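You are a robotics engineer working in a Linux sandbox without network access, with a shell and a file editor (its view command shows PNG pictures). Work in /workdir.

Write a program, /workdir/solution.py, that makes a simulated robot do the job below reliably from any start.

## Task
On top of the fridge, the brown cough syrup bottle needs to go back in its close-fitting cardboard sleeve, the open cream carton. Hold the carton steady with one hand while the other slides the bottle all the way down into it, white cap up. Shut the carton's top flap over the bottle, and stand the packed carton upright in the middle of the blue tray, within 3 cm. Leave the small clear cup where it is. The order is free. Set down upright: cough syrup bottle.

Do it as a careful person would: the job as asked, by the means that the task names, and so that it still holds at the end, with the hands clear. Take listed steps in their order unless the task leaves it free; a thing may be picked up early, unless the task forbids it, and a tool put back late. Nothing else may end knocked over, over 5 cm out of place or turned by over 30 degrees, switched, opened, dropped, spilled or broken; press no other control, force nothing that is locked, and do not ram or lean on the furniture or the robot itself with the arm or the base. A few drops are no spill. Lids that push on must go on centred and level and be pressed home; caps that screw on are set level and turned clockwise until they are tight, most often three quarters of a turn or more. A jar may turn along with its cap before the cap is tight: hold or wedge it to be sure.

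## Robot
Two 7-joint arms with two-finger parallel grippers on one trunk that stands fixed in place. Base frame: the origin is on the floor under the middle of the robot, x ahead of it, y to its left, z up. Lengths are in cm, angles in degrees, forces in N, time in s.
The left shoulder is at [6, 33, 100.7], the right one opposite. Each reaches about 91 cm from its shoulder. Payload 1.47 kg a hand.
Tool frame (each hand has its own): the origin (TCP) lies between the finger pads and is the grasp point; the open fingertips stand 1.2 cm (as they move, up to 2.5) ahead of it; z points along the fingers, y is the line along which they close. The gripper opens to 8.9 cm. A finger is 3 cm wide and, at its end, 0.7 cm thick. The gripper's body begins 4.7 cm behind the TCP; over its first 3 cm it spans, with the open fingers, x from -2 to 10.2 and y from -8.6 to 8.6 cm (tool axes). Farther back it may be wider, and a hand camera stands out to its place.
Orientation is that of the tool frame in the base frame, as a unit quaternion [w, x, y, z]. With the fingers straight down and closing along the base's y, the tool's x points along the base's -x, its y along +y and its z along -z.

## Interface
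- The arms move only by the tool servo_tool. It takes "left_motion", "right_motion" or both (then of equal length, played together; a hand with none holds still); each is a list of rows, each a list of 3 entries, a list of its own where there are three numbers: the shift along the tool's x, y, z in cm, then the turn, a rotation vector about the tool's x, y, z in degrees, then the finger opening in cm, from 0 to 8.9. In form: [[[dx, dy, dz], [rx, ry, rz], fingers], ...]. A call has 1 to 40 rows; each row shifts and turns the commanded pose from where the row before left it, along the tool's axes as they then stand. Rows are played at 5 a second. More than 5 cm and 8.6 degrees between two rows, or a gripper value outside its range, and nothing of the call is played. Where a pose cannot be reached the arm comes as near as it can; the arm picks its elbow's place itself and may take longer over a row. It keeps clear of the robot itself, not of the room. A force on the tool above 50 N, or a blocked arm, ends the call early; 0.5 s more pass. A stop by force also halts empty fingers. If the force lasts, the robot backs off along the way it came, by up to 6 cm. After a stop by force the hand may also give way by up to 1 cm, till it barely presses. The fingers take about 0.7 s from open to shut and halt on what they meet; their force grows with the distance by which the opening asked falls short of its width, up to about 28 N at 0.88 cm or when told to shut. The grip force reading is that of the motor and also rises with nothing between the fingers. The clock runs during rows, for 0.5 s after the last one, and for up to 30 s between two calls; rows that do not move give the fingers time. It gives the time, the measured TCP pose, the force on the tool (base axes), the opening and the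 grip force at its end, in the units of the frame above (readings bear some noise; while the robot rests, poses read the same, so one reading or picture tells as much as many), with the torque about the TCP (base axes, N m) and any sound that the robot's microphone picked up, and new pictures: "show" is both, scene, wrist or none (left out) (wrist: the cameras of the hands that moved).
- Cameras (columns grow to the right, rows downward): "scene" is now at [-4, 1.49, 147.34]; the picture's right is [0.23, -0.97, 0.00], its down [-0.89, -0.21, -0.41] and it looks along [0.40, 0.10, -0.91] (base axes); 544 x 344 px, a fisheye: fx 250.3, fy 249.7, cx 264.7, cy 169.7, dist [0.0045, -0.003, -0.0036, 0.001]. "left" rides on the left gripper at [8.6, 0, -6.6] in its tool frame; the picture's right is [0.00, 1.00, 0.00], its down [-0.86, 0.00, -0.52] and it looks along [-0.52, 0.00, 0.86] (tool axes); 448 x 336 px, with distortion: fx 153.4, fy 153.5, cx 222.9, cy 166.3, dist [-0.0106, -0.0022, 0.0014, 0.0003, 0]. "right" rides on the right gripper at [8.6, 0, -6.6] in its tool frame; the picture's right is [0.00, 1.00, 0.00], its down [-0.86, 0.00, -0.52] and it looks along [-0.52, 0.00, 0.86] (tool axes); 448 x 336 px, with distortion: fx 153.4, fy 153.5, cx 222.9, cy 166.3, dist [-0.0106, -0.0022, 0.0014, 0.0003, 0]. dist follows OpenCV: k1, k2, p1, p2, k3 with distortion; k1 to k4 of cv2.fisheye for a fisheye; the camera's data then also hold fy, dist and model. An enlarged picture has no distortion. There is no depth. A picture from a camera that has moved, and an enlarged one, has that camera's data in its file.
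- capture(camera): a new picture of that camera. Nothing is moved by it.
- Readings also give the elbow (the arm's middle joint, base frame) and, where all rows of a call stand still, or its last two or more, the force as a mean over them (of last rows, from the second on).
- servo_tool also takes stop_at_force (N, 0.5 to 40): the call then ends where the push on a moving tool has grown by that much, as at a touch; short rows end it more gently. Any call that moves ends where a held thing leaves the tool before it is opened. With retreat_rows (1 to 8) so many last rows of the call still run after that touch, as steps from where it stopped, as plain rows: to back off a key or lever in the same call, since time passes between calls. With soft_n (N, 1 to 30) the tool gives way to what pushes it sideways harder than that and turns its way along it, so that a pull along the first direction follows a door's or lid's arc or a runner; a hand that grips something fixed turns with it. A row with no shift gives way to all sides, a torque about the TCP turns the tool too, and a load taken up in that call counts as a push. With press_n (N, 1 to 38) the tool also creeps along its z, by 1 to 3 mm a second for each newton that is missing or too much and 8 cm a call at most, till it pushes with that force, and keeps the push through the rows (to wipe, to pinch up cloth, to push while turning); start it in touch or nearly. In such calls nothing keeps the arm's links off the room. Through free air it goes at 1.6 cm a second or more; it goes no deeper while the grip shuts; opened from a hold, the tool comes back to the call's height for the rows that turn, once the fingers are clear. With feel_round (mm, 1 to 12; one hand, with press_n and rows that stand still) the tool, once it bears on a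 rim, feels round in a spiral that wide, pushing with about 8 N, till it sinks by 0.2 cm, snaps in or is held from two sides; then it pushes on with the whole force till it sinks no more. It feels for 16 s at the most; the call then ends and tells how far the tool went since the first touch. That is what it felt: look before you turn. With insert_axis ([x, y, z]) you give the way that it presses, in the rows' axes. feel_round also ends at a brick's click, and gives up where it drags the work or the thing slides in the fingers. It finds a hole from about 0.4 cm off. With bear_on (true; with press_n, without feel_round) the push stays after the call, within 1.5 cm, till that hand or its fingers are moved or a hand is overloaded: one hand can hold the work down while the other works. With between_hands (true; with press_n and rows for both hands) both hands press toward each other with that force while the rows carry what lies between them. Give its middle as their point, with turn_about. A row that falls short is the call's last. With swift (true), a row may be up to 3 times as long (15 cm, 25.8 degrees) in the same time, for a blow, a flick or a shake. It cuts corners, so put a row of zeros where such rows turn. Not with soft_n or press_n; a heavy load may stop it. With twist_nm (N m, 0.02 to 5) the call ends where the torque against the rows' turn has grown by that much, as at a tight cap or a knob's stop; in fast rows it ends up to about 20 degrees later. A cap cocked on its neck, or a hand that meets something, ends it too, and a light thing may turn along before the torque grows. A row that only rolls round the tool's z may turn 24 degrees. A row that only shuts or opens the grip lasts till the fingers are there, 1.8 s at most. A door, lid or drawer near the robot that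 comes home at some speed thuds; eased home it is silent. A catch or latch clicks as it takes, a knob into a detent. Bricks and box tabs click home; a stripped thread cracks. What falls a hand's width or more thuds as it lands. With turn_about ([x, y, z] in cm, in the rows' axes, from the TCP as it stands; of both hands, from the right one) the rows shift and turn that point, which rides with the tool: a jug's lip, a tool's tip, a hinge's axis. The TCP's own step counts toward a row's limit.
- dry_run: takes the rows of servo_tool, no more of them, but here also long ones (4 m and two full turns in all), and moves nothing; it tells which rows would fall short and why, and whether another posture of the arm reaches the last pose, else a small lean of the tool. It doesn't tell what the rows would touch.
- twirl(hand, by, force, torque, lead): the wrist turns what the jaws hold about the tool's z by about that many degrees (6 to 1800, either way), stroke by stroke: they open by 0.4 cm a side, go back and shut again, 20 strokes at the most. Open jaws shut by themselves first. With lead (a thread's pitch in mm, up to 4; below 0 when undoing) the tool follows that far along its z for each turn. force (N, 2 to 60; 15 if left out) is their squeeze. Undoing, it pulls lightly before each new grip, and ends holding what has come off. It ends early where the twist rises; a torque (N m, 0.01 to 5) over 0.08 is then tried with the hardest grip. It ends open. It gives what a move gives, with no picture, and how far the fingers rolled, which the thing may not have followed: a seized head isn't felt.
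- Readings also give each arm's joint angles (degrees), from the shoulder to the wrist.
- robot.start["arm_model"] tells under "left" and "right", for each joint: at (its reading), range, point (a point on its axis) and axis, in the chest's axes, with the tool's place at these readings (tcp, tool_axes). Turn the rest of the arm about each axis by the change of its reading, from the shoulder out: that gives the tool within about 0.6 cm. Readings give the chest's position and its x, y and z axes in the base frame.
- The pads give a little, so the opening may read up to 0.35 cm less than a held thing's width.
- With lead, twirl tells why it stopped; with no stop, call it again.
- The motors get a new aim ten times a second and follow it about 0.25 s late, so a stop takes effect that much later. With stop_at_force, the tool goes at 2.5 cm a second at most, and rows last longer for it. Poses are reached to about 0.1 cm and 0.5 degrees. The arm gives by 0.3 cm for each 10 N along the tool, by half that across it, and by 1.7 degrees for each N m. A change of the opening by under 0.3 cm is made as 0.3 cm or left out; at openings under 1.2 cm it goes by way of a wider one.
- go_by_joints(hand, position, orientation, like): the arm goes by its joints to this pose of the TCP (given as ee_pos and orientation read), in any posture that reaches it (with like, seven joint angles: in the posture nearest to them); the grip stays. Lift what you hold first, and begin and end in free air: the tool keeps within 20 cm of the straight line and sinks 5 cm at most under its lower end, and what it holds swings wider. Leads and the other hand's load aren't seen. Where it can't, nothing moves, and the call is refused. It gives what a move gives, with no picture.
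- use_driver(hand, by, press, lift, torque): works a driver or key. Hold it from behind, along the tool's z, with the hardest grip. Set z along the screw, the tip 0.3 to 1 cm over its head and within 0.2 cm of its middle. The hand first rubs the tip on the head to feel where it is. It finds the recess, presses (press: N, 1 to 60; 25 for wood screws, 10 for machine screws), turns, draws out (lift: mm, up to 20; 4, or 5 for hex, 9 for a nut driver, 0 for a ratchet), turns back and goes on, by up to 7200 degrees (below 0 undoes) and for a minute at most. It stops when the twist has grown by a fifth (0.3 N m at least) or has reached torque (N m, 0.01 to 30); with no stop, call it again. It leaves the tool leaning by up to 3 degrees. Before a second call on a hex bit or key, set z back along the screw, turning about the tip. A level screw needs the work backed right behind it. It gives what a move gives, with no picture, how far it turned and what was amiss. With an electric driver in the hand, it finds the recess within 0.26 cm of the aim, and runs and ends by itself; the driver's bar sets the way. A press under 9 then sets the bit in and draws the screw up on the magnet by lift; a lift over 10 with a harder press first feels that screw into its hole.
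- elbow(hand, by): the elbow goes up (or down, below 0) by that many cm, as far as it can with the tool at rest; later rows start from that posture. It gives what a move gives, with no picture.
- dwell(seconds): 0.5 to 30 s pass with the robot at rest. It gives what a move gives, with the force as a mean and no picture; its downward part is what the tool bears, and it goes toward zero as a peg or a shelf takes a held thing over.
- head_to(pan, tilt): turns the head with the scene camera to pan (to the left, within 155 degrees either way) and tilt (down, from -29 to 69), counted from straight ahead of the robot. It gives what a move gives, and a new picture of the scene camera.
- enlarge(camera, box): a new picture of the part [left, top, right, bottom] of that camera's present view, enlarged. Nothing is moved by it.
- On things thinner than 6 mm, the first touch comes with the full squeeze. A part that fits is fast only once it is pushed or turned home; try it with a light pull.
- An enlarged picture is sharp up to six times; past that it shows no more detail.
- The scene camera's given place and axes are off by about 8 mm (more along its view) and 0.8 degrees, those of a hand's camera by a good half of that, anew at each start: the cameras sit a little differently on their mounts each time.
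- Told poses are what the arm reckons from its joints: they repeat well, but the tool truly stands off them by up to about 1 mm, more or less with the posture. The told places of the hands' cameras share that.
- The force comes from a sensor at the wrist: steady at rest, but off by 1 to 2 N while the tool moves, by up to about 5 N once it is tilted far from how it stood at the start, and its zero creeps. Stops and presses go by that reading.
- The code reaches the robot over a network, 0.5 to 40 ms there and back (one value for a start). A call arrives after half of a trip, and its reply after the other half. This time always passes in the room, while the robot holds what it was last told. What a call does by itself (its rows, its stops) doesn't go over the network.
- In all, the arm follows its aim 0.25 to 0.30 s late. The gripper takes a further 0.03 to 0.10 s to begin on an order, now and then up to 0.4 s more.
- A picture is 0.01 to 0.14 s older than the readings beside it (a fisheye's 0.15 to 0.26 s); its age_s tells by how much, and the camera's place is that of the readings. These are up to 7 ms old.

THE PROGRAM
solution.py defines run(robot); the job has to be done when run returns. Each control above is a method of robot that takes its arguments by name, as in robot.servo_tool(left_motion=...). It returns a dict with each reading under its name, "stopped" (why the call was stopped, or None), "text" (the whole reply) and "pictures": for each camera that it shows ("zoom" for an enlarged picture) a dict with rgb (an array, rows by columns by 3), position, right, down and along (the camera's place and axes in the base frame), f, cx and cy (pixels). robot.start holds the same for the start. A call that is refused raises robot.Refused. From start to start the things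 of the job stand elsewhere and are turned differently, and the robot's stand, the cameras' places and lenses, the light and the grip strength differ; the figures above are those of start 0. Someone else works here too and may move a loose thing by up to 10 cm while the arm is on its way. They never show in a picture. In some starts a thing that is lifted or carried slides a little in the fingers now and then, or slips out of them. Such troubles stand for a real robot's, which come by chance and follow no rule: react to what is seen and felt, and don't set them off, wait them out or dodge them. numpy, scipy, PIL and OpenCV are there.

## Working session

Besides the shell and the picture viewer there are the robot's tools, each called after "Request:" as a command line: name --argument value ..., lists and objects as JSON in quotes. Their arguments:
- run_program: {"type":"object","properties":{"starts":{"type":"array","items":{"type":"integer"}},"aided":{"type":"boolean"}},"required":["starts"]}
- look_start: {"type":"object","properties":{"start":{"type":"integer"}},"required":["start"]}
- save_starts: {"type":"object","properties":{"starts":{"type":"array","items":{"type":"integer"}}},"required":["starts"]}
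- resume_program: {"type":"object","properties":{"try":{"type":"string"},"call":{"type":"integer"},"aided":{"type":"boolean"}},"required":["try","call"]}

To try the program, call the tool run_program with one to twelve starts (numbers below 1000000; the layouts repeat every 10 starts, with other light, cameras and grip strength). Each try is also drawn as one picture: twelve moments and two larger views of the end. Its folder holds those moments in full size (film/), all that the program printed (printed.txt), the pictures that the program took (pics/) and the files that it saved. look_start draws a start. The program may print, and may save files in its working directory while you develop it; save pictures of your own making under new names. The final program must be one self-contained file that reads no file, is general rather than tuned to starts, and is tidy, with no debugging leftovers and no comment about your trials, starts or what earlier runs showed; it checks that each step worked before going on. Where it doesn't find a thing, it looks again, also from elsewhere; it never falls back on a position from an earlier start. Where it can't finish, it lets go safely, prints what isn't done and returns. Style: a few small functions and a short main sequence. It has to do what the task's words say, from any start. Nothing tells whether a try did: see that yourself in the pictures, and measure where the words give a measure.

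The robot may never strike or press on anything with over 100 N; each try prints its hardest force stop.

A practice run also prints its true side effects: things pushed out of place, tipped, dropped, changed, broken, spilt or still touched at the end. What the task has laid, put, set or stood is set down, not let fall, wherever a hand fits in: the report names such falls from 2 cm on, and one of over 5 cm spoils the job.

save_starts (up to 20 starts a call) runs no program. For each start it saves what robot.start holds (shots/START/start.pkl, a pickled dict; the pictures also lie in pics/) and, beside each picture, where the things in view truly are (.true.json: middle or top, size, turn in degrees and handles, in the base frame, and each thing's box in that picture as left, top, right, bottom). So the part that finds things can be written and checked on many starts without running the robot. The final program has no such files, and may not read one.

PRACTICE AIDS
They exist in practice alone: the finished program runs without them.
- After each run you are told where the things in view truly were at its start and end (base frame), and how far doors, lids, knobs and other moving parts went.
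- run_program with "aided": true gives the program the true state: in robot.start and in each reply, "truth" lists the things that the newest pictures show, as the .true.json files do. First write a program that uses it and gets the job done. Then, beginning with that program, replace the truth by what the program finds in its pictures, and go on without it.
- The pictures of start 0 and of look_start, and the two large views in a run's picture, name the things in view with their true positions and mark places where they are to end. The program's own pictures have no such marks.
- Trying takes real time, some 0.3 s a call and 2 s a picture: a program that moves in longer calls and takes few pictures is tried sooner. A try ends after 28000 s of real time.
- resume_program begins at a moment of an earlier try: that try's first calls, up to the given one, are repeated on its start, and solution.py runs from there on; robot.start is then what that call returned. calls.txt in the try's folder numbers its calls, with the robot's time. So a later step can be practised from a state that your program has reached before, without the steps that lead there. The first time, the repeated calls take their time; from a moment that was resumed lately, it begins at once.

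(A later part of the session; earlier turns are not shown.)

```bash
cd /workdir/dev && cat p2a_match.py p2_see.py
```

```text
# ---------------------------------------------------------------- seeing

# Colours as (lightness, yellowness): logarithms against the white of the fridge top.
WHITE, BLUE, BLACK, GREY = (0, 0), (-0.55, -1.8), (-1.5, 0), (-0.2, 0)
CREAM, HONEY, KRAFT, BROWN, SHADE = (-0.1, 0.1), (-0.45, 0.6), (-0.7, 0.45), (-0.9, 0.35), (-0.8, 0.1)


def ring(count, radius, start=0.):
    return radius * unit(start + np.arange(count) * 360 / count)


def lathe(outline, profile):
    """Coloured quads that wrap an outline, given as rows of (scale, height, colour up to there)."""
    rings = [outline * scale + height * UP for scale, height, _ in profile]
    return [([a[i - 1], a[i], b[i], b[i - 1]], row[2])
            for a, b, row in zip(rings, rings[1:], profile[1:]) for i in range(len(outline))]


def panel(a, b, colour):
    """A quad across the carton's width between two points (x, z)."""
    return [([(x, s * HALF, z) for (x, z), s in ((a, -1), (a, 1), (b, 1), (b, -1))], colour)]


def carton_quads(opening):
    """The carton with its flap open by that angle."""
    front = -HALF - 0.01
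    quads = lathe(ring(4, HALF * 2 ** 0.5, 45), [(0, 0, None), (1, 0, CREAM), (1, RIM - 0.62, CREAM), (1, RIM, BROWN),
                                                 (0.98, RIM, SHADE), (0.98, 0.3, SHADE), (0, 0.3, SHADE)])
    quads += panel((front, RIM - 1.17), (front, RIM), BROWN)
    for cell in np.vstack([ring(6, 1.6), [0, 0, 0]]):
        corners = np.roll(cell + ring(6, 0.83, 30), 1, 1) + [front, 0, 6.62]
        quads += [(corners[:4], HONEY), (corners[[3, 4, 5, 0]], HONEY)]
    hinge, along = np.array([HALF, RIM + 0.05]), unit(180 - opening)[:2]
    outward, tip = np.array([along[1], -along[0]]), hinge + 2 * HALF * along
    quads += panel(hinge, tip, CREAM) + panel(tip - 0.1 * along, tip - 0.1 * along - 1.2 * outward, CREAM)
    return quads + panel(*[hinge + 0.01 * outward + (HALF + s) * along for s in (-0.67, 0.67)], BROWN)


def slab_outline(x, y, corner):
    return np.vstack([(x - corner, y - corner, 0) * np.sign(unit(a)) + corner * unit(a + np.array([-45, 0, 45]))
                      for a in (45, 135, 225, 315)])


MODELS = {
    "shut": carton_quads(0),
    "bottle": lathe(ring(24, 1), [(0, 0, None), (1.4, 0, BROWN), (1.7, 0.2, BROWN), (1.87, 0.6, BROWN),
                                  (1.87, 1.5, BROWN), (RADIUS, 2.15, KRAFT), (RADIUS, 5.8, GREY), (RADIUS, 6, BROWN),
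                                  (1.7, 6.8, BROWN), (1.1, 8.1, BROWN), (CAP, 8.1, GREY), (CAP, TALL, GREY),
                                  (0, TALL, GREY)]),
    "cup": lathe(ring(16, 1), [(1.55, 0, None), (2.05, 4.2, GREY), (0, 4.2, GREY)]),
    "tray": lathe(slab_outline(*TRAY, 1.2), [(0.945, 0, None), (0.945, 4.5, BLUE), (1, 4.5, BLUE), (1, 5, BLUE), (0, 5, BLUE)]),
    "fridge": [(slab_outline(*FRIDGE, 0)[::3], WHITE), (slab_outline(2.4, 27, 0)[::3] - [FRIDGE[0] + 3.9, 0, 0], WHITE)],
    "fingers": [(np.add(quad, [0, y, 0]), BLACK) for y in (-4.24, 4.24)
                for quad, _ in lathe(slab_outline(1.42, 0.38, 0)[::3], [(1, -1.5, None), (1, 1.54, BLACK), (0, 1.54, BLACK)])],
}
# For each kind: the least score that counts as a find, and the blur (cm) of the search.
SIGHT = {"open": (10.5, 0.4), "shut": (10.5, 0.4), "bottle": (5.5, 0.4), "cup": (3.2, 0.4), "tray": (17, 1)}
FLAPS = (125, 130, 135, 141, 150, 165, 108, 90)
WORKSPACE = lattice((32, 98), (-30, 35), (TOP, TOP + 12), step=33)


def model(thing):
    return carton_quads(thing.flap) if thing.kind == "open" else MODELS[thing.kind]


def first_hit(quads, rays):
    """For rays from the origin: the nearest quad, or -1, and its depth in ray lengths."""
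    sides = np.cross(quads, np.roll(quads, 1, 1)).swapaxes(0, 1) @ rays.T
    normals = np.cross(quads[:, 2] - quads[:, 0], quads[:, 3] - quads[:, 1])
    depth = np.sum(normals * quads[:, 0], 1)[:, None] / (normals @ rays.T + 1e-12)
    depth[((sides.min(0) < -1e-9) & (sides.max(0) > 1e-9)) | (depth <= 0)] = np.inf
    return np.where(np.isfinite(depth.min(0)), depth.argmin(0), -1), depth.min(0)


def contours(thing, eye, spacing):
    """The model's edges that show from the eye: points, sideways offsets and the colour steps across them."""
    quads, colours = (np.array(column, float) for column in zip(*model(thing)))
    starts, runs = quads.reshape(-1, 3), (np.roll(quads, 1, 1) - quads).reshape(-1, 3)
    ends = np.cumsum(np.linalg.norm(runs, axis=1))
    marks = np.arange(spacing / 2, ends[-1], spacing)
    side = np.searchsorted(ends, marks)
    runs, own = runs[side], side // 4
    points = starts[side] + runs * (1 - (ends[side] - marks) / np.linalg.norm(runs, axis=1))[:, None]
    inward = np.cross(points - eye, runs)
    inward *= (0.02 * np.sign(np.sum(inward * (quads[own].mean(1) - points), 1)) / np.linalg.norm(inward, axis=1))[:, None]
    (inner, near), (outer, far) = (first_hit(quads - eye, points + s * inward - eye) for s in (1, -1))
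    steps = colours[inner][:, None] - np.where(outer[:, None, None] < 0, [WHITE, BLUE, BLACK], colours[outer][:, None])
    ranges = np.linalg.norm(points - eye, axis=1)
    shows = np.flatnonzero(((1 - np.maximum(near, far)) * ranges < 0.2) & (inner >= 0) & steps.any((1, 2)))
    cells = np.round((points - eye) * (np.median(ranges) / spacing / ranges)[:, None]) @ [1e8, 1e4, 1]
    once = shows[np.unique(cells[shows], return_index=True)[1]]
    return points[once], inward[once], steps[once] / (np.linalg.norm(steps[once], axis=-1, keepdims=True) + 1e-9)


def best(fits):
    return max(fits, key=lambda fit: fit.score)


class View:
    """A picture without distortion, which rates how well a model's edges lie on its own."""

    def __init__(self, picture, bias=0.):
        self.eye, self.f = np.add(picture["position"], bias), float(picture["f"])
        self.axes = np.array([picture["right"], picture["down"], picture["along"]])
        self.centre = float(picture["cx"]), float(picture["cy"])
        red, green, blue = np.log(picture["rgb"] + 25.).transpose(2, 0, 1)
        self.colours = np.dstack([(red + green + blue) / 3, (red + green) / 2 - blue]).astype("f4")
        self.free, self.slopes = np.ones(red.shape, "f4"), {}

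    def edges(self, sigma):
        """Colour gradients at a blur of sigma pixels, scaled so that faint edges count nearly as much as strong ones."""
        if sigma not in self.slopes:
            slope = np.dstack(np.gradient(cv2.GaussianBlur(self.colours, None, sigma), axis=(1, 0))) * 2.5 * sigma
            size = np.linalg.norm(slope, axis=2) + 1e-6
            crest = cv2.dilate(size, np.ones((2 * sigma + 1,) * 2))
            self.slopes[sigma] = slope * (self.free / size * np.cbrt(size / (crest + 0.03)))[..., None]
        return self.slopes[sigma]

    def hide(self, thing):
        """Blank a thing that has been found, so that it is not taken for another."""
        corners = self.project(np.vstack([quad for quad, _ in model(thing)]), thing.p, thing.R)
        outline = cv2.convexHull(np.column_stack(corners).astype("i4"))
        cv2.fillConvexPoly(self.free, outline, 0)
        cv2.polylines(self.free, [outline], True, 0, 5)
        self.slopes = {}

    def project(self, points, p, R):
        """The columns and the rows at which a thing's points show, for one pose of it or for many."""
        local = np.float32((p - self.eye) @ self.axes.T)[..., None] + np.float32(self.axes @ R @ points.T)
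        x, y, z = np.moveaxis(local, -2, 0)
        scale = self.f / np.maximum(z, 0.5)
        return self.centre[0] + x * scale, self.centre[1] + y * scale

    def rate(self, thing, p, R, blur):
        """For poses near the thing's: how many cm of its edges are found beyond chance, and of how many."""
        spacing = max(1.5 * blur, 0.4)
        points, inward, steps = contours(thing, (self.eye - thing.p) @ thing.R, spacing)
        here, aside = (np.column_stack(self.project(x, thing.p, thing.R)) for x in (points, points + inward))
        across = aside - here
        across /= np.linalg.norm(across, axis=1, keepdims=True) + 1e-9
        wanted = (across[:, None, :, None] * steps[:, :, None, :]).reshape(-1, 3, 4)
        sigma = max(1, round(blur * self.f / np.linalg.norm(middle(thing) - self.eye)))
        found = cv2.remap(self.edges(sigma), *self.project(points, p, R), cv2.INTER_LINEAR)
        agree = (wanted.astype("f4") @ found.transpose(1, 2, 0)).max(1)
        inside = ((here > 0) & (here < self.colours.shape[1::-1])).all(1)
        return (agree * agree * agree - 0.2)[inside].sum(0) * spacing, inside.sum() * spacing

    def refine(self, thing, doubt, blurs):
        """Climb to the best pose nearby. doubt holds the spread in shift (cm) and in turn (degrees)."""
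        rng, cover = np.random.default_rng(0), np.diag(np.square(doubt))
        for blur in np.repeat(blurs, 3):
            tries = rng.multivariate_normal(np.zeros(6), cover, 300)
            R = Rotation.from_rotvec(tries[:, 3:], degrees=True).as_matrix() @ thing.R
            p = middle(thing) + tries[:, :3] - 5 * R[:, :, 2]
            scores, length = self.rate(thing, p, R, blur)
            elite = np.argsort(-scores)[:25]
            cover = 1.3 * np.cov(tries[elite].T) + 0.15 * cover
            thing = thing._replace(p=p[elite].mean(0), R=Rotation.from_matrix(R[elite]).mean().as_matrix())
        return Fit(thing, scores.max(), length)

    def locate(self, guesses, reach, blur, height=0., tilt=0., turn=5.):
        """The best fit within reach of the guesses. height, tilt and turn tell how far these may be off."""
        shifts, rough = lattice((-reach, reach), (-reach, reach), (0, 0), step=1.5 * blur), []
        for guess in guesses:
            scores, length = self.rate(guess, guess.p + shifts, guess.R, blur)
            rough.append(Fit(guess._replace(p=guess.p + shifts[scores.argmax()]), scores.max(), length))
        doubt, blurs = [1.2 * blur, 1.2 * blur, height, tilt, tilt, turn], blur * np.array([0.8, 0.5, 0.3])
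        return best(self.refine(fit.thing, doubt, blurs) for fit in sorted(rough, key=lambda fit: fit.score)[-6:])


def ways(kinds, spots, upright=True):
    """The ways in which a thing may stand, or lie, with its middle over each of the spots."""
    found = []
    for kind in kinds:
        yaws = range(0, {"bottle": 1, "cup": 1, "tray": 180}.get(kind, 360) if upright else 360, 15)
        rolls = [0] if upright or kind == "bottle" else [0, 90, 180, 270]
        for spot, yaw, roll in product(spots, yaws, rolls):
            R = turned("ZYZ", yaw, 0 if upright else 90, roll)
            rest = 5 if upright else RADIUS if kind == "bottle" else HALF
            found.append(Thing(kind, np.r_[spot[:2], TOP + rest] - 5 * R[:, 2], R))
    return found


def spun(thing, angles):
    """The thing turned about the vertical through its middle by each of the angles."""
    return [thing._replace(p=middle(thing) - 5 * R[:, 2], R=R) for R in turned("Z", np.array(angles)) @ thing.R]


def hinged(view, carton, kinds, blur):
    """The carton's best fit with its hinge on each of its four sides, beginning with the supposed one."""
    flaps = [(kind, flap) for kind in kinds for flap in (FLAPS if kind == "open" else [0])]
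    return [view.locate([Thing(kind, carton.p, R, flap) for kind, flap in flaps], 1, blur)
            for R in carton.R @ turned("Z", np.arange(0, 360, 90))]


def find(view, kinds, fridge):
    """Search the whole fridge top for a thing; lying too, if it is not plainly standing."""
    least, blur = SIGHT[kinds[0]]
    cells = fridge.p + lattice((-16.5, 16.5), (-16.5, 16.5), (0, 0), step=16.5)
    fit = view.locate(ways(kinds, cells), 8.5, blur)
    if fit.score < 1.5 * least and kinds[0] not in ("tray", "cup"):
        fit = best([fit, view.locate(ways(kinds, cells, upright=False), 8.5, blur)])
    if "open" in kinds:
        fit = best(hinged(view, fit.thing, kinds, blur))
    return fit.thing if fit.score > least else None


class Eyes:
    """The cameras, each with the offset by which it is found to sit beside its given place."""

    def __init__(self, robot, arms):
        self.robot, self.arms = robot, arms
        self.offsets = {"scene": [], "left": [], "right": []}
        self.cup = None     # as last seen, for when it is hidden
        self.close_up = {}  # what a hand's camera has seen better than the head's
        robot.head_to(pan=0, tilt=45)

    def zoom(self, camera, points):
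        whole = self.robot.capture(camera=camera)["pictures"][camera]
        local = (points - whole["position"]) @ np.transpose([whole["right"], whole["down"], whole["along"]])
        off = np.linalg.norm(local[:, :2], axis=1, keepdims=True) + 1e-9
        angle = np.minimum(np.arctan2(off, local[:, 2:]), 1.3)
        at = whole["f"] * local[:, :2] / off * (angle if camera == "scene" else np.tan(angle))
        at = np.clip(at + [whole["cx"], whole["cy"]], 0, whole["rgb"].shape[1::-1]).astype(int)
        return self.robot.enlarge(camera=camera, box=[*at.min(0).tolist(), *at.max(0).tolist()])["pictures"]["zoom"]

    def by_hand(self, arm, points):
        """A view from the hand's camera, whose true place follows from where the open fingers show."""
        fingers = Thing("fingers", arm.pose[:3], arm.R)
        picture = self.zoom(arm.side, np.vstack([points, placed(lattice((-2, 2), (-5, 5), (0, 0)), fingers.p, arm.R)]))
        if arm.fingers == WIDE:
            seen = View(picture).refine(fingers, [0.45, 0.45, 0.45, 0, 0, 0], [0.4, 0.25, 0.12, 0.06]).thing
            self.offsets[arm.side].append((fingers.p - seen.p) @ arm.R)
        return View(picture, arm.R @ np.median(self.offsets[arm.side], 0))

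    def survey(self, filled):
        """Everything on the fridge top, by the head camera and, where that is not enough, by the hands'."""
        wanted = {"carton": ["shut", "open"]} if filled else {"carton": ["open"], "bottle": ["bottle"]}
        wanted.update(tray=["tray"], cup=["cup"])
        view = View(self.zoom("scene", WORKSPACE), sum(self.offsets["scene"]))
        guesses = [Thing("fridge", np.array([x, 0, TOP]), np.eye(3)) for x in (56, 66, 76)]
        scene = {"fridge": view.locate(guesses, 9, 0.7, turn=1.5).thing, **self.close_up}
        self.close_up = {}
        for arm in (*self.arms[::-1], None):
            for name, kinds in wanted.items():
                thing = scene.get(name) or find(view, kinds, scene["fridge"]) or (self.cup if name == "cup" else None)
                if thing:
                    scene[name] = thing
                    view.hide(thing)
            if arm is None or (self.offsets["scene"] and wanted.keys() <= scene.keys()):
                break
            arm.go(arm.lookout)
            view = self.by_hand(arm, WORKSPACE)
            arm.park()
            scene = self.aligned(scene, view)
        self.cup = scene.get("cup")
        for name in {"carton", "tray"} - scene.keys():
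            raise Trouble(f"the {name} is not to be seen")
        return scene

    def aligned(self, scene, view):
        """The scene shifted to where a hand's camera has it, which also tells the head camera's offset."""
        fits = [(thing, view.locate([thing], 4.5, SIGHT[thing.kind][1])) for thing in scene.values() if thing.kind in SIGHT]
        shifts = [fit.thing.p - thing.p for thing, fit in fits if fit.score > SIGHT[thing.kind][0]]
        if not shifts:
            return scene
        self.offsets["scene"].append(np.median(shifts, 0) * [1, 1, 0])
        return {name: thing._replace(p=thing.p + self.offsets["scene"][-1]) for name, thing in scene.items()}

    def inspect(self, arm, thing):
        """Find a thing again from close by."""
        least, blur = SIGHT[thing.kind]
        size, reach, angles = (22, 11, range(-45, 46, 15)) if thing.kind == "tray" else (8, 3.5, (-10, 0, 10))
        view = self.by_hand(arm, middle(thing) + lattice((-size, size), (-size, size), (-5, 7), step=size))
        fit = view.locate(spun(thing, angles), reach, 0.75 * blur)
        if thing.kind == "open":
            fit, *others = hinged(view, fit.thing, ["open"], 0.75 * blur)
            if best(others).score > max(fit.score + 3, least):
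                self.close_up = {"carton": best(others).thing}
                raise Trouble("the flap is on another side than it seemed")
        if fit.score < 0.7 * least:
            raise Trouble("a thing is no longer where it was seen")
        return fit.thing

    def at_mouth(self, holder, thing, tilt):
        """A fine fit, by the holding hand's camera, of its carton or of the bottle's foot over that."""
        view = self.by_hand(holder, holder.pose[:3] + lattice((-4, 4), (-4, 4), (2, 10), step=8))
        guesses = [thing._replace(p=thing.p + z * UP) for z in (-0.9, -0.6, -0.3, 0, 0.3)]
        fit = view.locate(guesses, 0.8, 0.11, height=0.15, tilt=tilt, turn=2 * tilt)
        return fit.thing if fit.score > 2.5 else thing
```

```bash
cd /workdir/dev && cat p3_plan.py p4_job.py
```

```text
# ---------------------------------------------------------------- planning

# Solid parts as boxes, (middle, half sizes) in the thing's own axes.
BODY = ((0, 0, RIM / 2), (HALF, HALF, RIM / 2))
BOXES = {
    "shut": [BODY],
    "open": [BODY, ((3.1, 0, 11.7), (0.7, HALF, 1)), ((4.4, 0, 14), (0.7, HALF, 1.3))],
    "bottle": [((0, 0, TALL / 2), (RADIUS, RADIUS, TALL / 2))],
    "cup": [((0, 0, 2.1), (2.4, 2.4, 2.4))],
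    "tray": [((s * 9.1, 0, 2.5), (0.7, TRAY[1], 2.6)) for s in (-1, 1)]
    + [((0, s * 14.6, 2.5), (TRAY[0], 0.7, 2.6)) for s in (-1, 1)],
    "fridge": [((FRIDGE[0] + 22, 0, 0), (20, 90, 90)), ((0, -FRIDGE[1] - 32, 0), (36, 30, 5))],  # wall, counter
}
# A hand as slabs of points: ranges along its x, y (mirrored) and z.
SLABS = [((-1.5, 1.5), (3.8, 4.6), (-1, 2)), ((-1.6, 1.6), (3.8, 6), (-3.5, -2)), ((-1.9, 1.9), (0, 8), (-8, -4.7)),
         ((-3.6, 3.6), (0, 5), (-15, -10)), ((7, 10.2), (0, 1.7), (-9, -5.3)), ((-4.5, 4.5), (0, 4.5), (-29, -18))]
HAND = np.vstack([lattice(*slab, step=3) * [1, s, 1] for slab in SLABS for s in (-1, 1)])
# Grips on a standing thing, best first: heights and leans. In between, the camera would see only the bottle's cap.
GRIPS = {"bottle": ([6], [0, 50, 65]), "shut": ([7.4, 8.4], [20, 35, 0, 50, 65]),
         "open": ([9.6, 11.1, 7.6, 6], [0, 20, 35, 50, 65])}


def clearance(points, things):
    """For each set of points, its least distance from the things."""
    least = np.full(points.shape[:-2], 9.)
    for thing in things:
        local = (points - thing.p) @ thing.R
        for centre, half in BOXES[thing.kind]:
            gap = np.linalg.norm(np.maximum(np.abs(local - centre) - half, 0), axis=-1)
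            least = np.minimum(least, gap.min(-1))
    return least


def hand_room(poses, things):
    """How far the hand stays from the things at these poses and on its way in."""
    return np.min([clearance(placed(HAND, backed(poses, d)[..., :3], frame(poses)), things) for d in (0, 4, 8)], 0)


def hull(kind):
    return np.vstack([lattice(*[(c - h, c + h) for c, h in zip(*box)], step=2.8) for box in BOXES[kind]])


def strain(arm, poses):
    """How awkward the poses are for the arm; 100 or more is out of its reach or has failed too often."""
    z = frame(poses)[..., 2]
    flange = poses[..., :3] - 24.7 * z - arm.shoulder
    along = np.sum(flange * z, -1)
    wrist = np.hypot(along, np.linalg.norm(flange - along[..., None] * z, axis=-1) - 7.6)
    twist = np.abs(wrap(poses[..., 3] - bearing(poses[..., :3] - arm.shoulder)))
    askew = np.abs(poses[..., 4]) * np.sin(np.radians(np.minimum(np.where(poses[..., 4] < 0, 180 - twist, twist), 90)))
    repeats = sum(np.linalg.norm((poses - grip) / [1, 1, 1, 10, 10], axis=-1) < 2 for grip in arm.tried)
    return (twist / 90 + askew / 12 + np.maximum(wrist - 56, 0) / 2 + np.maximum(30 - wrist, 0) / 2 + 2 * repeats
            + 100 * ((wrist > 63) | (twist > 165) | (repeats > 3)))


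def inset(fridge, points):
    """How far the points lie inside the fridge top's edges."""
    return (FRIDGE - np.abs((points - fridge.p) @ fridge.R)[..., :2]).min(-1)


def brink(scene, points):
    """The cost of standing a thing near the fridge top's edge."""
    return np.maximum(11 - inset(scene["fridge"], points), 0) / 2


def others_than(name, scene):
    return {key: thing for key, thing in scene.items() if key != name}


def free_spots(scene):
    """Points of the fridge top that lie neither near its edges nor in the tray."""
    fridge, tray = scene["fridge"], scene["tray"]
    spots = fridge.p + lattice((6 - FRIDGE[0], 6), (6 - FRIDGE[1], FRIDGE[1] - 6), (0, 0), step=2.5) @ fridge.R.T
    return spots[(np.abs((spots - tray.p) @ tray.R)[:, :2] - TRAY).max(1) > 3.3]


def holding_pose(p, heading):
    """From the carton's front, low and almost level, which leaves its top free for the other hand."""
    tcp = p - 1.8 * unit(heading) + 4 * UP
    return np.concatenate([tcp, np.stack([heading, 70 + 0 * heading], -1)], -1)


def above(p, height, heading):
    """The upright pose whose fingertips are at that height over the point."""
    return np.concatenate([p + (height + TIP) * UP, np.stack(np.broadcast_arrays(heading + 0 * p[..., 0], 0), -1)], -1)


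def within_reach(filler, carton_p, heading, bottle_p, margin=0.):
    """Whether the filling hand can take a bottle there without meeting the holding arm or the carton."""
    away = bottle_p - carton_p
    beside = filler.sign * np.sum(away * unit(heading + 90), -1) - margin
    ahead = np.sum(away * unit(heading), -1)
    outward = bearing(bottle_p - filler.shoulder)
    return ((beside > 12.5 - np.clip(ahead, 0, 12) / 2) & (np.linalg.norm(away, axis=-1) > 12 + margin)
            & (strain(filler, above(bottle_p + margin * unit(outward), 21, outward)) < 100))


def waiting_spots(scene):
    """Where the bottle may be stood: free of the cup, too."""
    spots = free_spots(scene)
    return spots[clearance(spots[:, None], [scene["cup"]]) > 4.5] if "cup" in scene else spots


def station_cost(holder, filler, scene, p, heading, slack=0.):
    """How well the carton can be held and filled there; 100 or more is not at all."""
    fixed = [thing for name, thing in scene.items() if name not in ("carton", "bottle")]
    hold, edge, away = holding_pose(p, heading), inset(scene["fridge"], p), p - holder.shoulder
    room = np.minimum(hand_room(hold, fixed), clearance(placed(hull("open"), p, turned("Z", heading)), fixed))
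    reach = strain(filler, above(p, 22.5 - 2 * slack, heading)) + strain(filler, above(p + (10 - 2 * slack) * unit(heading), 17, heading))
    cramped = (np.linalg.norm(away[..., :2], axis=-1) < 52 - 3 * slack) | (np.abs(wrap(heading - bearing(away))) > 38)
    ready = within_reach(filler, p, heading, scene["bottle"].p, 1.5 - 1.5 * slack) if "bottle" in scene else np.True_
    choice = within_reach(filler, p[..., None, :], heading[..., None], waiting_spots(scene), 3.5 - 1.5 * slack).sum(-1)
    return (strain(holder, hold) + reach / 1.9 + 100 * (reach > 99) + np.maximum(4 - room, 0) * 2 + brink(scene, p)
            + ~ready * (4 + 100 * (choice < 3)) + 3 * (holder.sign > 0)
            + 100 * (cramped | (room < 2.4 - 1.2 * slack) | (edge < 3.5)))


def stations(arms, scene):
    """Where the carton might stand for filling, best first: places, costs, the hinge's headings, filling arms."""
    p = np.repeat(free_spots(scene), 5, 0)
    for slack in (0, 0.6):
        found = []
        for holder, filler in (arms, arms[::-1]):
            heading = bearing(p - holder.shoulder) + np.resize([-30, -15, 0, 15, 30], len(p))
            cost = station_cost(holder, filler, scene, p, heading, slack)
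            found += [(p[i], cost[i], heading[i], filler) for i in np.flatnonzero(cost < 100)]
        if found:
            return [np.array(column) for column in zip(*sorted(found, key=lambda station: station[1]))]
    raise Trouble("there is no room to fill the carton")


def bottle_ready(filler, scene, p, heading):
    bottle = scene.get("bottle")
    return not bottle or (standing(bottle) and within_reach(filler, p, heading, bottle.p))


def bottle_places(filler, scene, p, heading):
    """Where the bottle may wait for a carton there, with costs."""
    spots = waiting_spots(scene)
    margins = np.sum([within_reach(filler, p, heading, spots, margin) for margin in (1, 2, 3)], 0)
    return spots[margins > 0], (brink(scene, spots) + 3 * (3 - margins))[margins > 0]


def lying_places(arms, scene, name, spots, costs):
    """Where and how a lying thing may be laid so that a hand can then stand it up: places, costs, headings."""
    spots, tops = np.repeat(spots, 7, 0), np.resize(np.arange(90, 271, 30), 7 * len(spots))
    poses = np.c_[spots + 3.7 * UP + unit(tops), tops, np.full(len(tops), -30)]
    room = hand_room(poses, others_than(name, scene).values())
    costs = np.repeat(costs, 7) + np.min([strain(arm, poses) for arm in arms], 0) + 100 * (room < 2)
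    return spots, costs, tops


def roles(arms, scene):
    """The holding and the filling arm, if the carton can be filled as it stands."""
    carton = scene["carton"]
    for holder, filler in (arms, arms[::-1]):
        cost = station_cost(holder, filler, scene, carton.p, bearing(carton.R[:, 0]), 1)
        if carton.kind == "open" and standing(carton) and cost < 100:
            return holder, filler
    return None, None


def grips(thing, stand_up):
    """Poses that take the thing, each with the lean at which it is put down again and a cost."""
    axis = thing.R[:, 2]
    if standing(thing):
        headings = bearing(thing.R[:, 0]) + np.arange(0, 360, 30 if thing.kind == "bottle" else 90)
        heights, leans = GRIPS[thing.kind]
        options = [(height, heading, lean, lean, heights.index(height) + abs(lean - leans[0]) / 25)
                   for height, lean, heading in product(heights, leans, headings)]
    elif stand_up:
        options = [(6, bearing(axis), lean, lean + 90, 3 + lean / 10) for lean in (-30, -20, -10)]
    else:
        options = [(height, bearing(s * axis), lean, lean, lean / 25 + abs(height - 5))
                   for height, lean in ((5, 0), (5, 20), (5, 35), (5, 50), (0.5, 0), (9.6, 0)) for s in (-1, 1)]
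    for height, heading, lean, final, cost in options:
        pose = np.r_[thing.p + height * axis, heading, lean]
        lowest = placed(HAND + [0, 0, 0.4], pose[:3], frame(pose))[:, 2].min()
        pose = shifted(pose, max(0., TOP + 0.9 - lowest) * UP)
        if hand_room(pose, [thing]) > 0.55:
            yield pose, final, cost


def way_in(grip):
    return raised(backed(grip, 8)), backed(grip, 8), backed(grip, 4.5), grip


def in_hand(thing, pose):
    return thing._replace(p=(thing.p - pose[:3]) @ frame(pose), R=frame(pose).T @ thing.R)


def drops(arm, load, lean, spots, headings):
    """Hand poses that put the load on the spots. Headings, if given, are its hinge's or, lying, its top's."""
    level = frame(np.array([0, 0, 0, 0, lean]))
    if headings is None:
        turns = np.array([-50, -25, 0, 25, 50]) + 180 * (lean < 0)
        headings = (bearing(spots - arm.shoulder)[:, None] + turns).ravel()
        spots = np.repeat(spots, len(turns), 0)
    else:
        headings = headings - bearing(pointing(load._replace(R=level @ load.R)))
    poses = np.c_[spots, headings, np.full(len(spots), lean)]
    poses[:, :2] -= (frame(poses) @ middle(load))[:, :2]
    poses[:, 2] -= (placed(hull(load.kind), load.p, load.R) @ level[2]).min()
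    return facing(arm, poses)


def route(load, start, end, others):
    """The lowest way, straight or bent, on which hand and load stay clear even if the load slides down."""
    body, side = placed(hull(load.kind), load.p, load.R), unit(bearing(end - start) + 90)
    for lift, bend in product((5, 7, 11, 16.5, 21), (0, 4, -4, 8, -8, 14, -14)):
        way = shifted(np.array([start, shifted((start + end) / 2, bend * side), end]), lift * UP)
        path = np.linspace(way[:2], way[1:], 14).reshape(-1, 5)
        hand, carried = (placed(points, path[:, :3], frame(path)) for points in (HAND, body))
        cloud = np.concatenate([hand, carried, carried - 4.5 * UP], 1)
        over_top = bend == 0 or inset(others["fridge"], way[1, :3]) > 4
        if over_top and clearance(cloud, others.values()).min() > 1.2 and cloud[..., 2].min() > TOP:
            return way
    return None


def pairings(arm, thing, others, spots, costs, headings, stand_up):
    """The arm's best ways to take the thing and put it on one of the spots: (cost, grip pose, end pose)."""
    for grip, lean, cost in grips(thing, stand_up):
        grip, room = facing(arm, grip), hand_room(grip, others)
        cost += max(strain(arm, grip), strain(arm, backed(grip, 8))) + max(3 - room, 0) * 2
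        if cost > 99 or room < 0.6:
            continue
        load = in_hand(thing, grip)
        ends = drops(arm, load, lean, spots, headings)
        total = cost + np.repeat(costs, len(ends) // len(spots)) + strain(arm, shifted(ends, 8 * UP))
        order = np.argsort(total)[:150]
        ends, total = ends[order], total[order]
        cloud = placed(placed(hull(thing.kind), load.p, load.R), ends[:, :3], frame(ends))
        room = np.minimum(hand_room(ends, others), clearance(cloud, others))
        total += np.maximum(4 - room, 0) * 2 + 100 * (room < 1.3)
        yield from [(total[i], grip, ends[i]) for i in np.argsort(total)[:2] if total[i] < 100]


def plan_move(arms, scene, name, spots, costs, headings=None, stand_up=True):
    """The best way to take a thing to one of the spots, or None."""
    thing, others = scene[name], others_than(name, scene)
    options = [(*option, arm) for arm in arms if len(spots)
               for option in pairings(arm, thing, others.values(), spots, costs, headings, stand_up)]
    plans = []
    for cost, grip, end, arm in sorted(options, key=lambda option: option[0])[:24]:
        way = route(in_hand(thing, grip), grip, end, others)
        if way is not None:
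            plans.append((cost + (way[0, 2] - grip[2]) / 3, arm, grip, way, end))
    for _, arm, grip, way, end in sorted(plans, key=lambda plan: plan[0]):
        if arm.can(*way_in(grip), *way, end, backed(end, 7)):
            return Plan(name, arm, grip, way, end)
    return None


def wishes(arms, scene):
    """The moves that would bring the job on, best first, as arguments for plan_move."""
    carton, spots = scene["carton"], free_spots(scene)
    central = np.linalg.norm(spots - [52, 0, TOP], axis=1) / 5
    holder, filler = roles(arms, scene)
    name = "bottle" if "bottle" in scene and not standing(scene["bottle"]) else "carton"
    if not standing(scene[name]):
        handy = np.linalg.norm(spots - middle(scene[name]), axis=1) / 5 + central / 2 + brink(scene, spots)
        yield name, spots, handy
        yield name, *lying_places(arms, scene, name, spots, handy), False
    elif carton.kind == "shut":
        yield "carton", scene["tray"].p[None] + 0.3 * UP, [0]
        yield "carton", spots, central
    elif holder:
        name = "bottle"
        yield "bottle", *bottle_places(filler, scene, carton.p, bearing(carton.R[:, 0]))
        yield "bottle", spots, central
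    else:
        places, costs, headings, fillers = stations(arms, scene)
        if not bottle_ready(fillers[0], scene, places[0], headings[0]):
            yield "bottle", *bottle_places(fillers[0], scene, places[0], headings[0])
        yield "carton", places, costs, headings
        yield "carton", spots, central
    for other in scene.keys() & {"bottle", "carton"} - {name}:
        crowding = np.maximum(25 - np.linalg.norm(spots - middle(scene[name]), axis=1), 0)
        if np.linalg.norm(middle(scene[other]) - middle(scene[name])) < 17:
            yield other, spots, crowding + central + brink(scene, spots)


def next_move(arms, scene):
    for wish in wishes(arms, scene):
        if plan := plan_move(arms, scene, *wish):
            return plan
    raise Trouble("no hand can take what has to be moved")


# ---------------------------------------------------------------- the job

def approach(eyes, arm, thing, grip):
    """Bring the open hand round the thing, steered by the hand's camera. Returns the thing as seen."""
    arm.tried.append(grip)
    arm.go(way_in(grip)[0])
    for leg in range(3):
        seen = eyes.inspect(arm, thing)
        is_round = thing.kind == "bottle" and standing(thing)
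        turn = 0. if is_round else wrap(bearing(pointing(seen)) - bearing(pointing(thing)))
        grip = np.r_[middle(seen) + turned("Z", turn) @ (grip[:3] - middle(thing)), grip[3] + turn, grip[4]]
        thing = seen
        if arm.feel(*way_in(grip)[leg:leg + 2], step=1):
            raise Trouble("the hand met something on its way in")
    return thing


def move(eyes, scene, plan):
    """Carry a thing as planned and set it down by touch."""
    name, arm, grip, way, end = plan
    approach(eyes, arm, scene[name], grip)
    if name == "bottle":
        arm.close_on(2 * (CAP if (grip[:3] - scene[name].p) @ scene[name].R[:, 2] > 9 else RADIUS), 0)
    else:
        arm.close_on(2 * HALF, 2 * HALF - 0.55)
    arm.go(raised(arm.pose, way[0, 2]), step=1.2)
    arm.go(*way[1:], step=2)
    if np.linalg.norm((end[:3] - scene["tray"].p)[:2]) < 6:
        shift = (eyes.inspect(arm, scene["tray"]).p - scene["tray"].p) * [1, 1, 0]
        end = shifted(end, shift)
        arm.go(shifted(way[2], shift), step=1.2)
    arm.go(shifted(end, 5 * UP), step=1.2)
    arm.set_down(end[2])


def hold_carton(eyes, holder, carton):
    """Grip the carton where it stands. Returns it, placed by its mouth as that is now seen."""
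    carton = approach(eyes, holder, carton, facing(holder, holding_pose(carton.p, bearing(carton.R[:, 0]))))
    holder.close_on(2 * HALF, 2 * HALF - 0.4)
    carton = eyes.at_mouth(holder, carton, tilt=1)
    mouth = carton.p + RIM * carton.R[:, 2]
    return Thing("open", np.r_[mouth[:2], TOP], turned("Z", bearing(carton.R[:, 0])))


def fetch_bottle(eyes, arm, scene, carton):
    """Take the bottle by its cap, carry it low to the carton's side and only there lift it over the rim."""
    bottle, others = scene["bottle"], others_than("bottle", scene)
    heading = bearing(carton.R[:, 0])
    poses = facing(arm, above(np.tile(bottle.p, (5, 1)), TALL - PINCH, heading + np.array([0, -30, 30, -60, 60])))
    grip = poses[np.argmax(np.minimum(hand_room(poses, others.values()), 3) - strain(arm, poses))]
    beside = facing(arm, above(carton.p + carton.R @ [1, 10 * arm.sign, 0], TALL - PINCH, heading))
    over = facing(arm, above(carton.p, TALL - PINCH + RIM + 2.2, heading))
    way = route(in_hand(bottle, grip), grip, beside, others)
    if way is None or way[0, 2] > over[2]:
        way = np.array([raised(grip, over[2])])
    approach(eyes, arm, bottle, grip)
    arm.close_on(2 * CAP, 0)
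    arm.go(raised(arm.pose, way[0, 2]), step=1.2)
    arm.go(*way[1:], raised(beside, over[2]), over, step=1.6)


def slide_in(eyes, holder, arm, carton):
    """Line the bottle up over the held carton by the holding hand's camera and lower it in."""
    def lower():
        arm.feel(shifted(arm.pose, (TOP + RIM + TIP - 0.4 - arm.pose[2]) * UP))
        return arm.pose[2] < TOP + RIM + TIP + 0.5

    arm.feel(shifted(arm.pose, -1.4 * UP))
    for _ in range(3):
        foot = eyes.at_mouth(holder, Thing("bottle", arm.pose[:3] - (TIP + TALL - PINCH) * UP, np.eye(3)), tilt=0).p
        miss = carton.p + (RIM + 0.8) * UP - foot
        arm.feel(shifted(arm.pose, miss))
        if np.linalg.norm(miss[:2]) < 0.15:
            break
    if not lower():
        stopped = arm.play([], 2, press_n=5, feel_round=6)
        if stopped or not lower():
            raise Trouble(stopped or "the bottle does not go in")
    arm.grip(3.4)


def press_home(arm, carton):
    """Feel for the cap with shut fingers and push on it. Tells whether the bottle is right down inside."""
    def at(height):
        return facing(arm, above(carton.p, height, bearing(carton.R[:, 0])))

    if np.linalg.norm((arm.pose - at(0))[:2]) > 3:
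        arm.go(at(RIM + 9))
    arm.go(at(RIM + 2.5))
    arm.grip(0)
    return arm.feel(at(TALL - 0.6), force=5) and arm.pose[2] - TIP < TOP + RIM + 0.1


def shut_flap(arm, carton):
    """Sweep the flap over from behind with shut fingers and press it down till its tongue is home."""
    def at(along, height):
        return facing(arm, above(carton.p + along * carton.R[:, 0], RIM + height, bearing(carton.R[:, 0])))

    arm.go(at(0, 6.3), at(8.8, 6.3), at(8.8, 0.8))
    arm.go(at(6.7, 2.4), at(0.7, 2.4), step=0.8)
    if not arm.feel(at(0.7, -0.5)) or arm.pose[2] - TIP > TOP + RIM + 0.5:
        raise Trouble("the flap did not go down flat")


def fill(eyes, scene, holder, filler):
    """Hold the carton and put the bottle in. Returns the carton, and whether the bottle is felt in it."""
    carton = hold_carton(eyes, holder, scene["carton"])
    if "bottle" in scene:
        fetch_bottle(eyes, filler, scene, carton)
        slide_in(eyes, holder, filler, carton)
    return carton, press_home(filler, carton)


def in_tray(scene):
    return scene["carton"].kind == "shut" and standing(scene["carton"]) and np.linalg.norm((scene["carton"].p - scene["tray"].p)[:2]) < 2


def clear_hands(arms):
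    for arm in sorted(arms, key=lambda arm: -arm.pose[2]):
        arm.park()


def run(robot):
    arms = Arm(robot, "right"), Arm(robot, "left")
    eyes = Eyes(robot, arms)
    filled = set_down = False
    for _ in range(20):
        try:
            clear_hands(arms)
            scene = eyes.survey(filled)
            carton, (holder, filler) = scene["carton"], roles(arms, scene)
            if set_down and in_tray(scene):
                print("Done: the packed carton stands in the middle of the tray.")
                return
            set_down = False
            if holder and bottle_ready(filler, scene, carton.p, bearing(carton.R[:, 0])):
                carton, filled = fill(eyes, scene, holder, filler)
                if filled:
                    shut_flap(filler, carton)
            else:
                move(eyes, scene, next_move(arms, scene))
                set_down = carton.kind == "shut"
        except (Trouble, robot.Refused) as trouble:
            print("Looking again:", trouble)
    with suppress(robot.Refused):
        clear_hands(arms)
    print("Not done:", "the shut carton does not stand in the tray." if filled else "the bottle is not in the carton.")
```

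```bash
cd /workdir/dev && cat shim_log.py shim_drop.py t19.py zv.py sub.py; ls /workdir/runs | tail -40
```

```text
# ======== dev logging
import pickle, time, traceback
np.set_printoptions(precision=2, suppress=True, linewidth=200)
_LOG = open('log.txt', 'w')
def log(*a): _print(*a, file=_LOG, flush=True)
def tstr(t): return f"{t.kind}({middle(t)[0]:.1f},{middle(t)[1]:.1f},{bearing(pointing(t)):.0f}{'' if standing(t) else ' LYING'})"
class Spy:
    def __init__(s, robot): s._r = robot; s.start = robot.start; s.Refused = robot.Refused; s.n = 0; s.truth = None
    def __getattr__(s, name):
        def call(**kw):
            s.n += 1
            r = getattr(s._r, name)(**kw)
            if name == 'enlarge' and r.get('truth'): s.truth = r['truth']
            who = '<'.join([f.name for f in traceback.extract_stack()[-2::-1] if f.name not in ('go', 'run', 'call', 'play')][:2])
            h = kw.get('hand') or ('left' if 'left_motion' in kw else 'right')
            if name in ('servo_tool', 'go_by_joints'):
                R = Rotation.from_quat(np.roll(r[h + '_orientation'], -1)).as_matrix()
                st = (r['stopped'] or '').replace('the force on the tool changed by as much as was asked', 'TOUCH').split(';')[0].split('): ')[-1]
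                ex = {k: v for k, v in r.items() if k == 'heard' or 'out of reach' in k}
                log(f"#{s.n} {r['clock']:.0f}s {who} {h[0]} {np.array(r[h+'_ee_pos'])} h{bearing(R[:,1])+90:.0f} l{np.degrees(np.arctan2(R[2,0],-R[2,2])):.1f} F{r[h+'_force']} w{r[h+'_grip_width']} g{r[h+'_grip_force']} j{np.round(r[h+'_joint angles']).astype(int).tolist()}", st, ex or '')
            if name == 'dry_run' and 'short' in r['text']: log(f"#{s.n} dry", r['text'][:170])
            return r
        return call
_plan_move = plan_move
def plan_move(arms, scene, name, *a, **k):
    t = time.time(); plan = _plan_move(arms, scene, name, *a, **k)
    log('PLAN', name, plan and (plan.arm.side, plan.grip, plan.end, 'lift', round(float(plan.way[0, 2] - plan.grip[2]), 1), 'bend', round(float(np.linalg.norm(plan.way[1, :2] - plan.way[::2, :2].mean(0))))), f'{time.time()-t:.1f}s'); return plan
_print = print; _SAID = []
def print(*a, **k):
    log('PRINT', *a); t = ' '.join(map(str, a)).replace('Looking again', '?').split('hand): ')[-1][:48]
    if t not in _SAID[-1:] and 'test drop' not in t: _print(t)
    _SAID.append(t)
_SAVED = []
_zoom = Eyes.zoom
def zoom(s, camera, points):
    pic = _zoom(s, camera, points); _SAVED.append(s.robot.n)
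    pickle.dump(dict(pic=pic, n=s.robot.n, truth=s.robot.truth), open(f'z{s.robot.n:03d}_{camera}.pkl', 'wb')); return pic
Eyes.zoom = zoom
_locate = View.locate
def locate(s, guesses, reach, blur, *a, **k):
    fit = _locate(s, guesses, reach, blur, *a, **k); who = [f.name for f in traceback.extract_stack()[-2::-1] if f.name[0] != '<'][0]
    if who != 'best': log(f'   z{_SAVED[-1]} {who} {tstr(fit.thing)} {fit.score:.1f}', fit.thing.p if who == 'at_mouth' else '')
    pickle.dump((s.eye, tuple(fit.thing), float(fit.score), who), open(f'z{_SAVED[-1]:03d}.fits', 'ab')); return fit
View.locate = locate
_survey = Eyes.survey
def survey(s, filled):
    scene = _survey(s, filled); log('SCENE', *[tstr(t) for t in scene.values()], {k: np.median(v, 0) for k, v in s.offsets.items() if v}); return scene
Eyes.survey = survey
_run = run
def run(robot): _run(Spy(robot))


# ======== dev stress: let go on purpose in mid-carry
_rng = np.random.default_rng(); _DROPS = [0]; _P = dict(open=.25, bottle=0, fetch=0, shut=.45); _MAX = 1; _TIP = True
_STATE = dict(phase=None)
_play = Arm.play
def play(s, rows, pause, **o):
    ph = _STATE['phase']; who = [f.name for f in traceback.extract_stack()]
    if ph and s.held > 1 and len(rows) > 3 and not o and 'let_go' not in who and 'approach' not in who and _DROPS[0] < _MAX and _rng.random() < _P[ph]:
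        _DROPS[0] += 1; k = int(_rng.integers(2, len(rows) - 1)); wide = min(s.held + 1.2, 8.9)
        tip = [[[0, 0, 0], (8 * unit(a)).tolist(), s.fingers] for a in [_rng.uniform(0, 360)] * 4] if _TIP else []
        if _TIP: k = len(rows) if len(_STATE.setdefault('calls', [])) % 2 else max(k, len(rows) * 2 // 3)
        rows = rows[:k] + tip + ([[[0, 0, 0], [0, 0, 0], wide]] * 3 if _TIP else [[r[0], r[1], wide] for r in rows[k:k + 2]])
        _play(s, rows, 3); print('DROP', ph, s.pose.round(0)); return 'test drop'
    return _play(s, rows, pause, **o)
Arm.play = play
_move = move
def move(eyes, scene, plan):
    _STATE['phase'] = scene[plan.name].kind
    try: _move(eyes, scene, plan)
    finally: _STATE['phase'] = None
_fetch = fetch_bottle
def fetch_bottle(*a):
    _STATE['phase'] = 'fetch'
    try: _fetch(*a)
    finally: _STATE['phase'] = None
from vt import *
def fits(run,n):
    out=[]; f=open(f'/workdir/runs/{run}/z{n:03d}.fits','rb')
    try:
        while 1: out.append(pickle.load(f))
    except EOFError: return out
ims=[]
for n in (165,168,174):
    d=load(glob.glob(f'/workdir/runs/016_start9/z{n:03d}_*.pkl')[0]); eye=fits('016_start9',n)[0][0]
    v=View(d['pic'],eye-d['pic']['position'])
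    F=[v.locate([Thing('shut',np.array([64.2,10,87.35])-5.35*R[:,2],R)],2.5,.4) for R in turned('ZYZ',7,90,np.arange(0,360,90))]
    print(n,[(round(float(f.score),1),round(f.length)) for f in F]); t=best(F).thing
    im=draw(d,[t],5,eye-d['pic']['position']); ims+=[crop(cv2.resize(d['pic']['rgb'],None,fx=5,fy=5),d,t,9,5) if n==165 else None,crop(im,d,t,9,5)]
ims=[i for i in ims if i is not None]; sheet(ims,['']*4,4,320)
from vt import *
# zv.py rundir cols width N...: zooms with their fits drawn
def pic(run,n):
    d=load(glob.glob(f'/workdir/runs/{run}/z{int(n):03d}_*.pkl')[0]); im=None; lab=str(n)
    s=2; im=cv2.resize(d['pic']['rgb'],None,fx=s,fy=s,interpolation=cv2.INTER_CUBIC)
    try:
        f=open(f'/workdir/runs/{run}/z{int(n):03d}.fits','rb')
        while 1:
            eye,t,sc,who=pickle.load(f)
            if who in('best','hinged'): continue
            t=Thing(*t); v=View(d['pic'],eye-d['pic']['position']); lab+=f' {t.kind}{sc:.0f}'
            pts,_,_=contours(t,(v.eye-t.p)@t.R,0.3 if t.kind not in('tray','fridge') else 1)
            for u in (np.column_stack(v.project(pts,t.p,t.R))+.5)*s-.5: cv2.circle(im,tuple(np.round(np.clip(u,-9e3,9e3)*8).astype(int).tolist()),9,(255,0,0),-1,cv2.LINE_AA,3)
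    except (EOFError,FileNotFoundError): pass
    return im,lab
R=[pic(sys.argv[1],n) for n in sys.argv[4:]]; sheet([r[0] for r in R],[r[1] for r in R],int(sys.argv[2]),int(sys.argv[3]))
def sub(f,*pairs):
    s=open(f).read()
    for a,b in pairs:
        if isinstance(a,tuple): i=s.index(a[0]); j=s.index(a[1],i); s=s[:i]+b+s[j:]
        else:
            assert a in s,(f,a)
            s=s.replace(a,b)
    open(f,'w').write(s)
010_start16
010_start17
010_start18
010_start19
010_start20
010_start21
011_start22
011_start23
012_start24
012_start25
012_start26
012_start27
012_start28
012_start29
012_start30
012_start31
012_start32
012_start33
012_start34
012_start35
013_start0
013_start1
013_start2
013_start3
013_start4
013_start5
013_start6
013_start7
013_start8
013_start9
014_start2
015_start2
016_start0
016_start2
016_start3
016_start4
016_start5
016_start7
016_start8
016_start9
```

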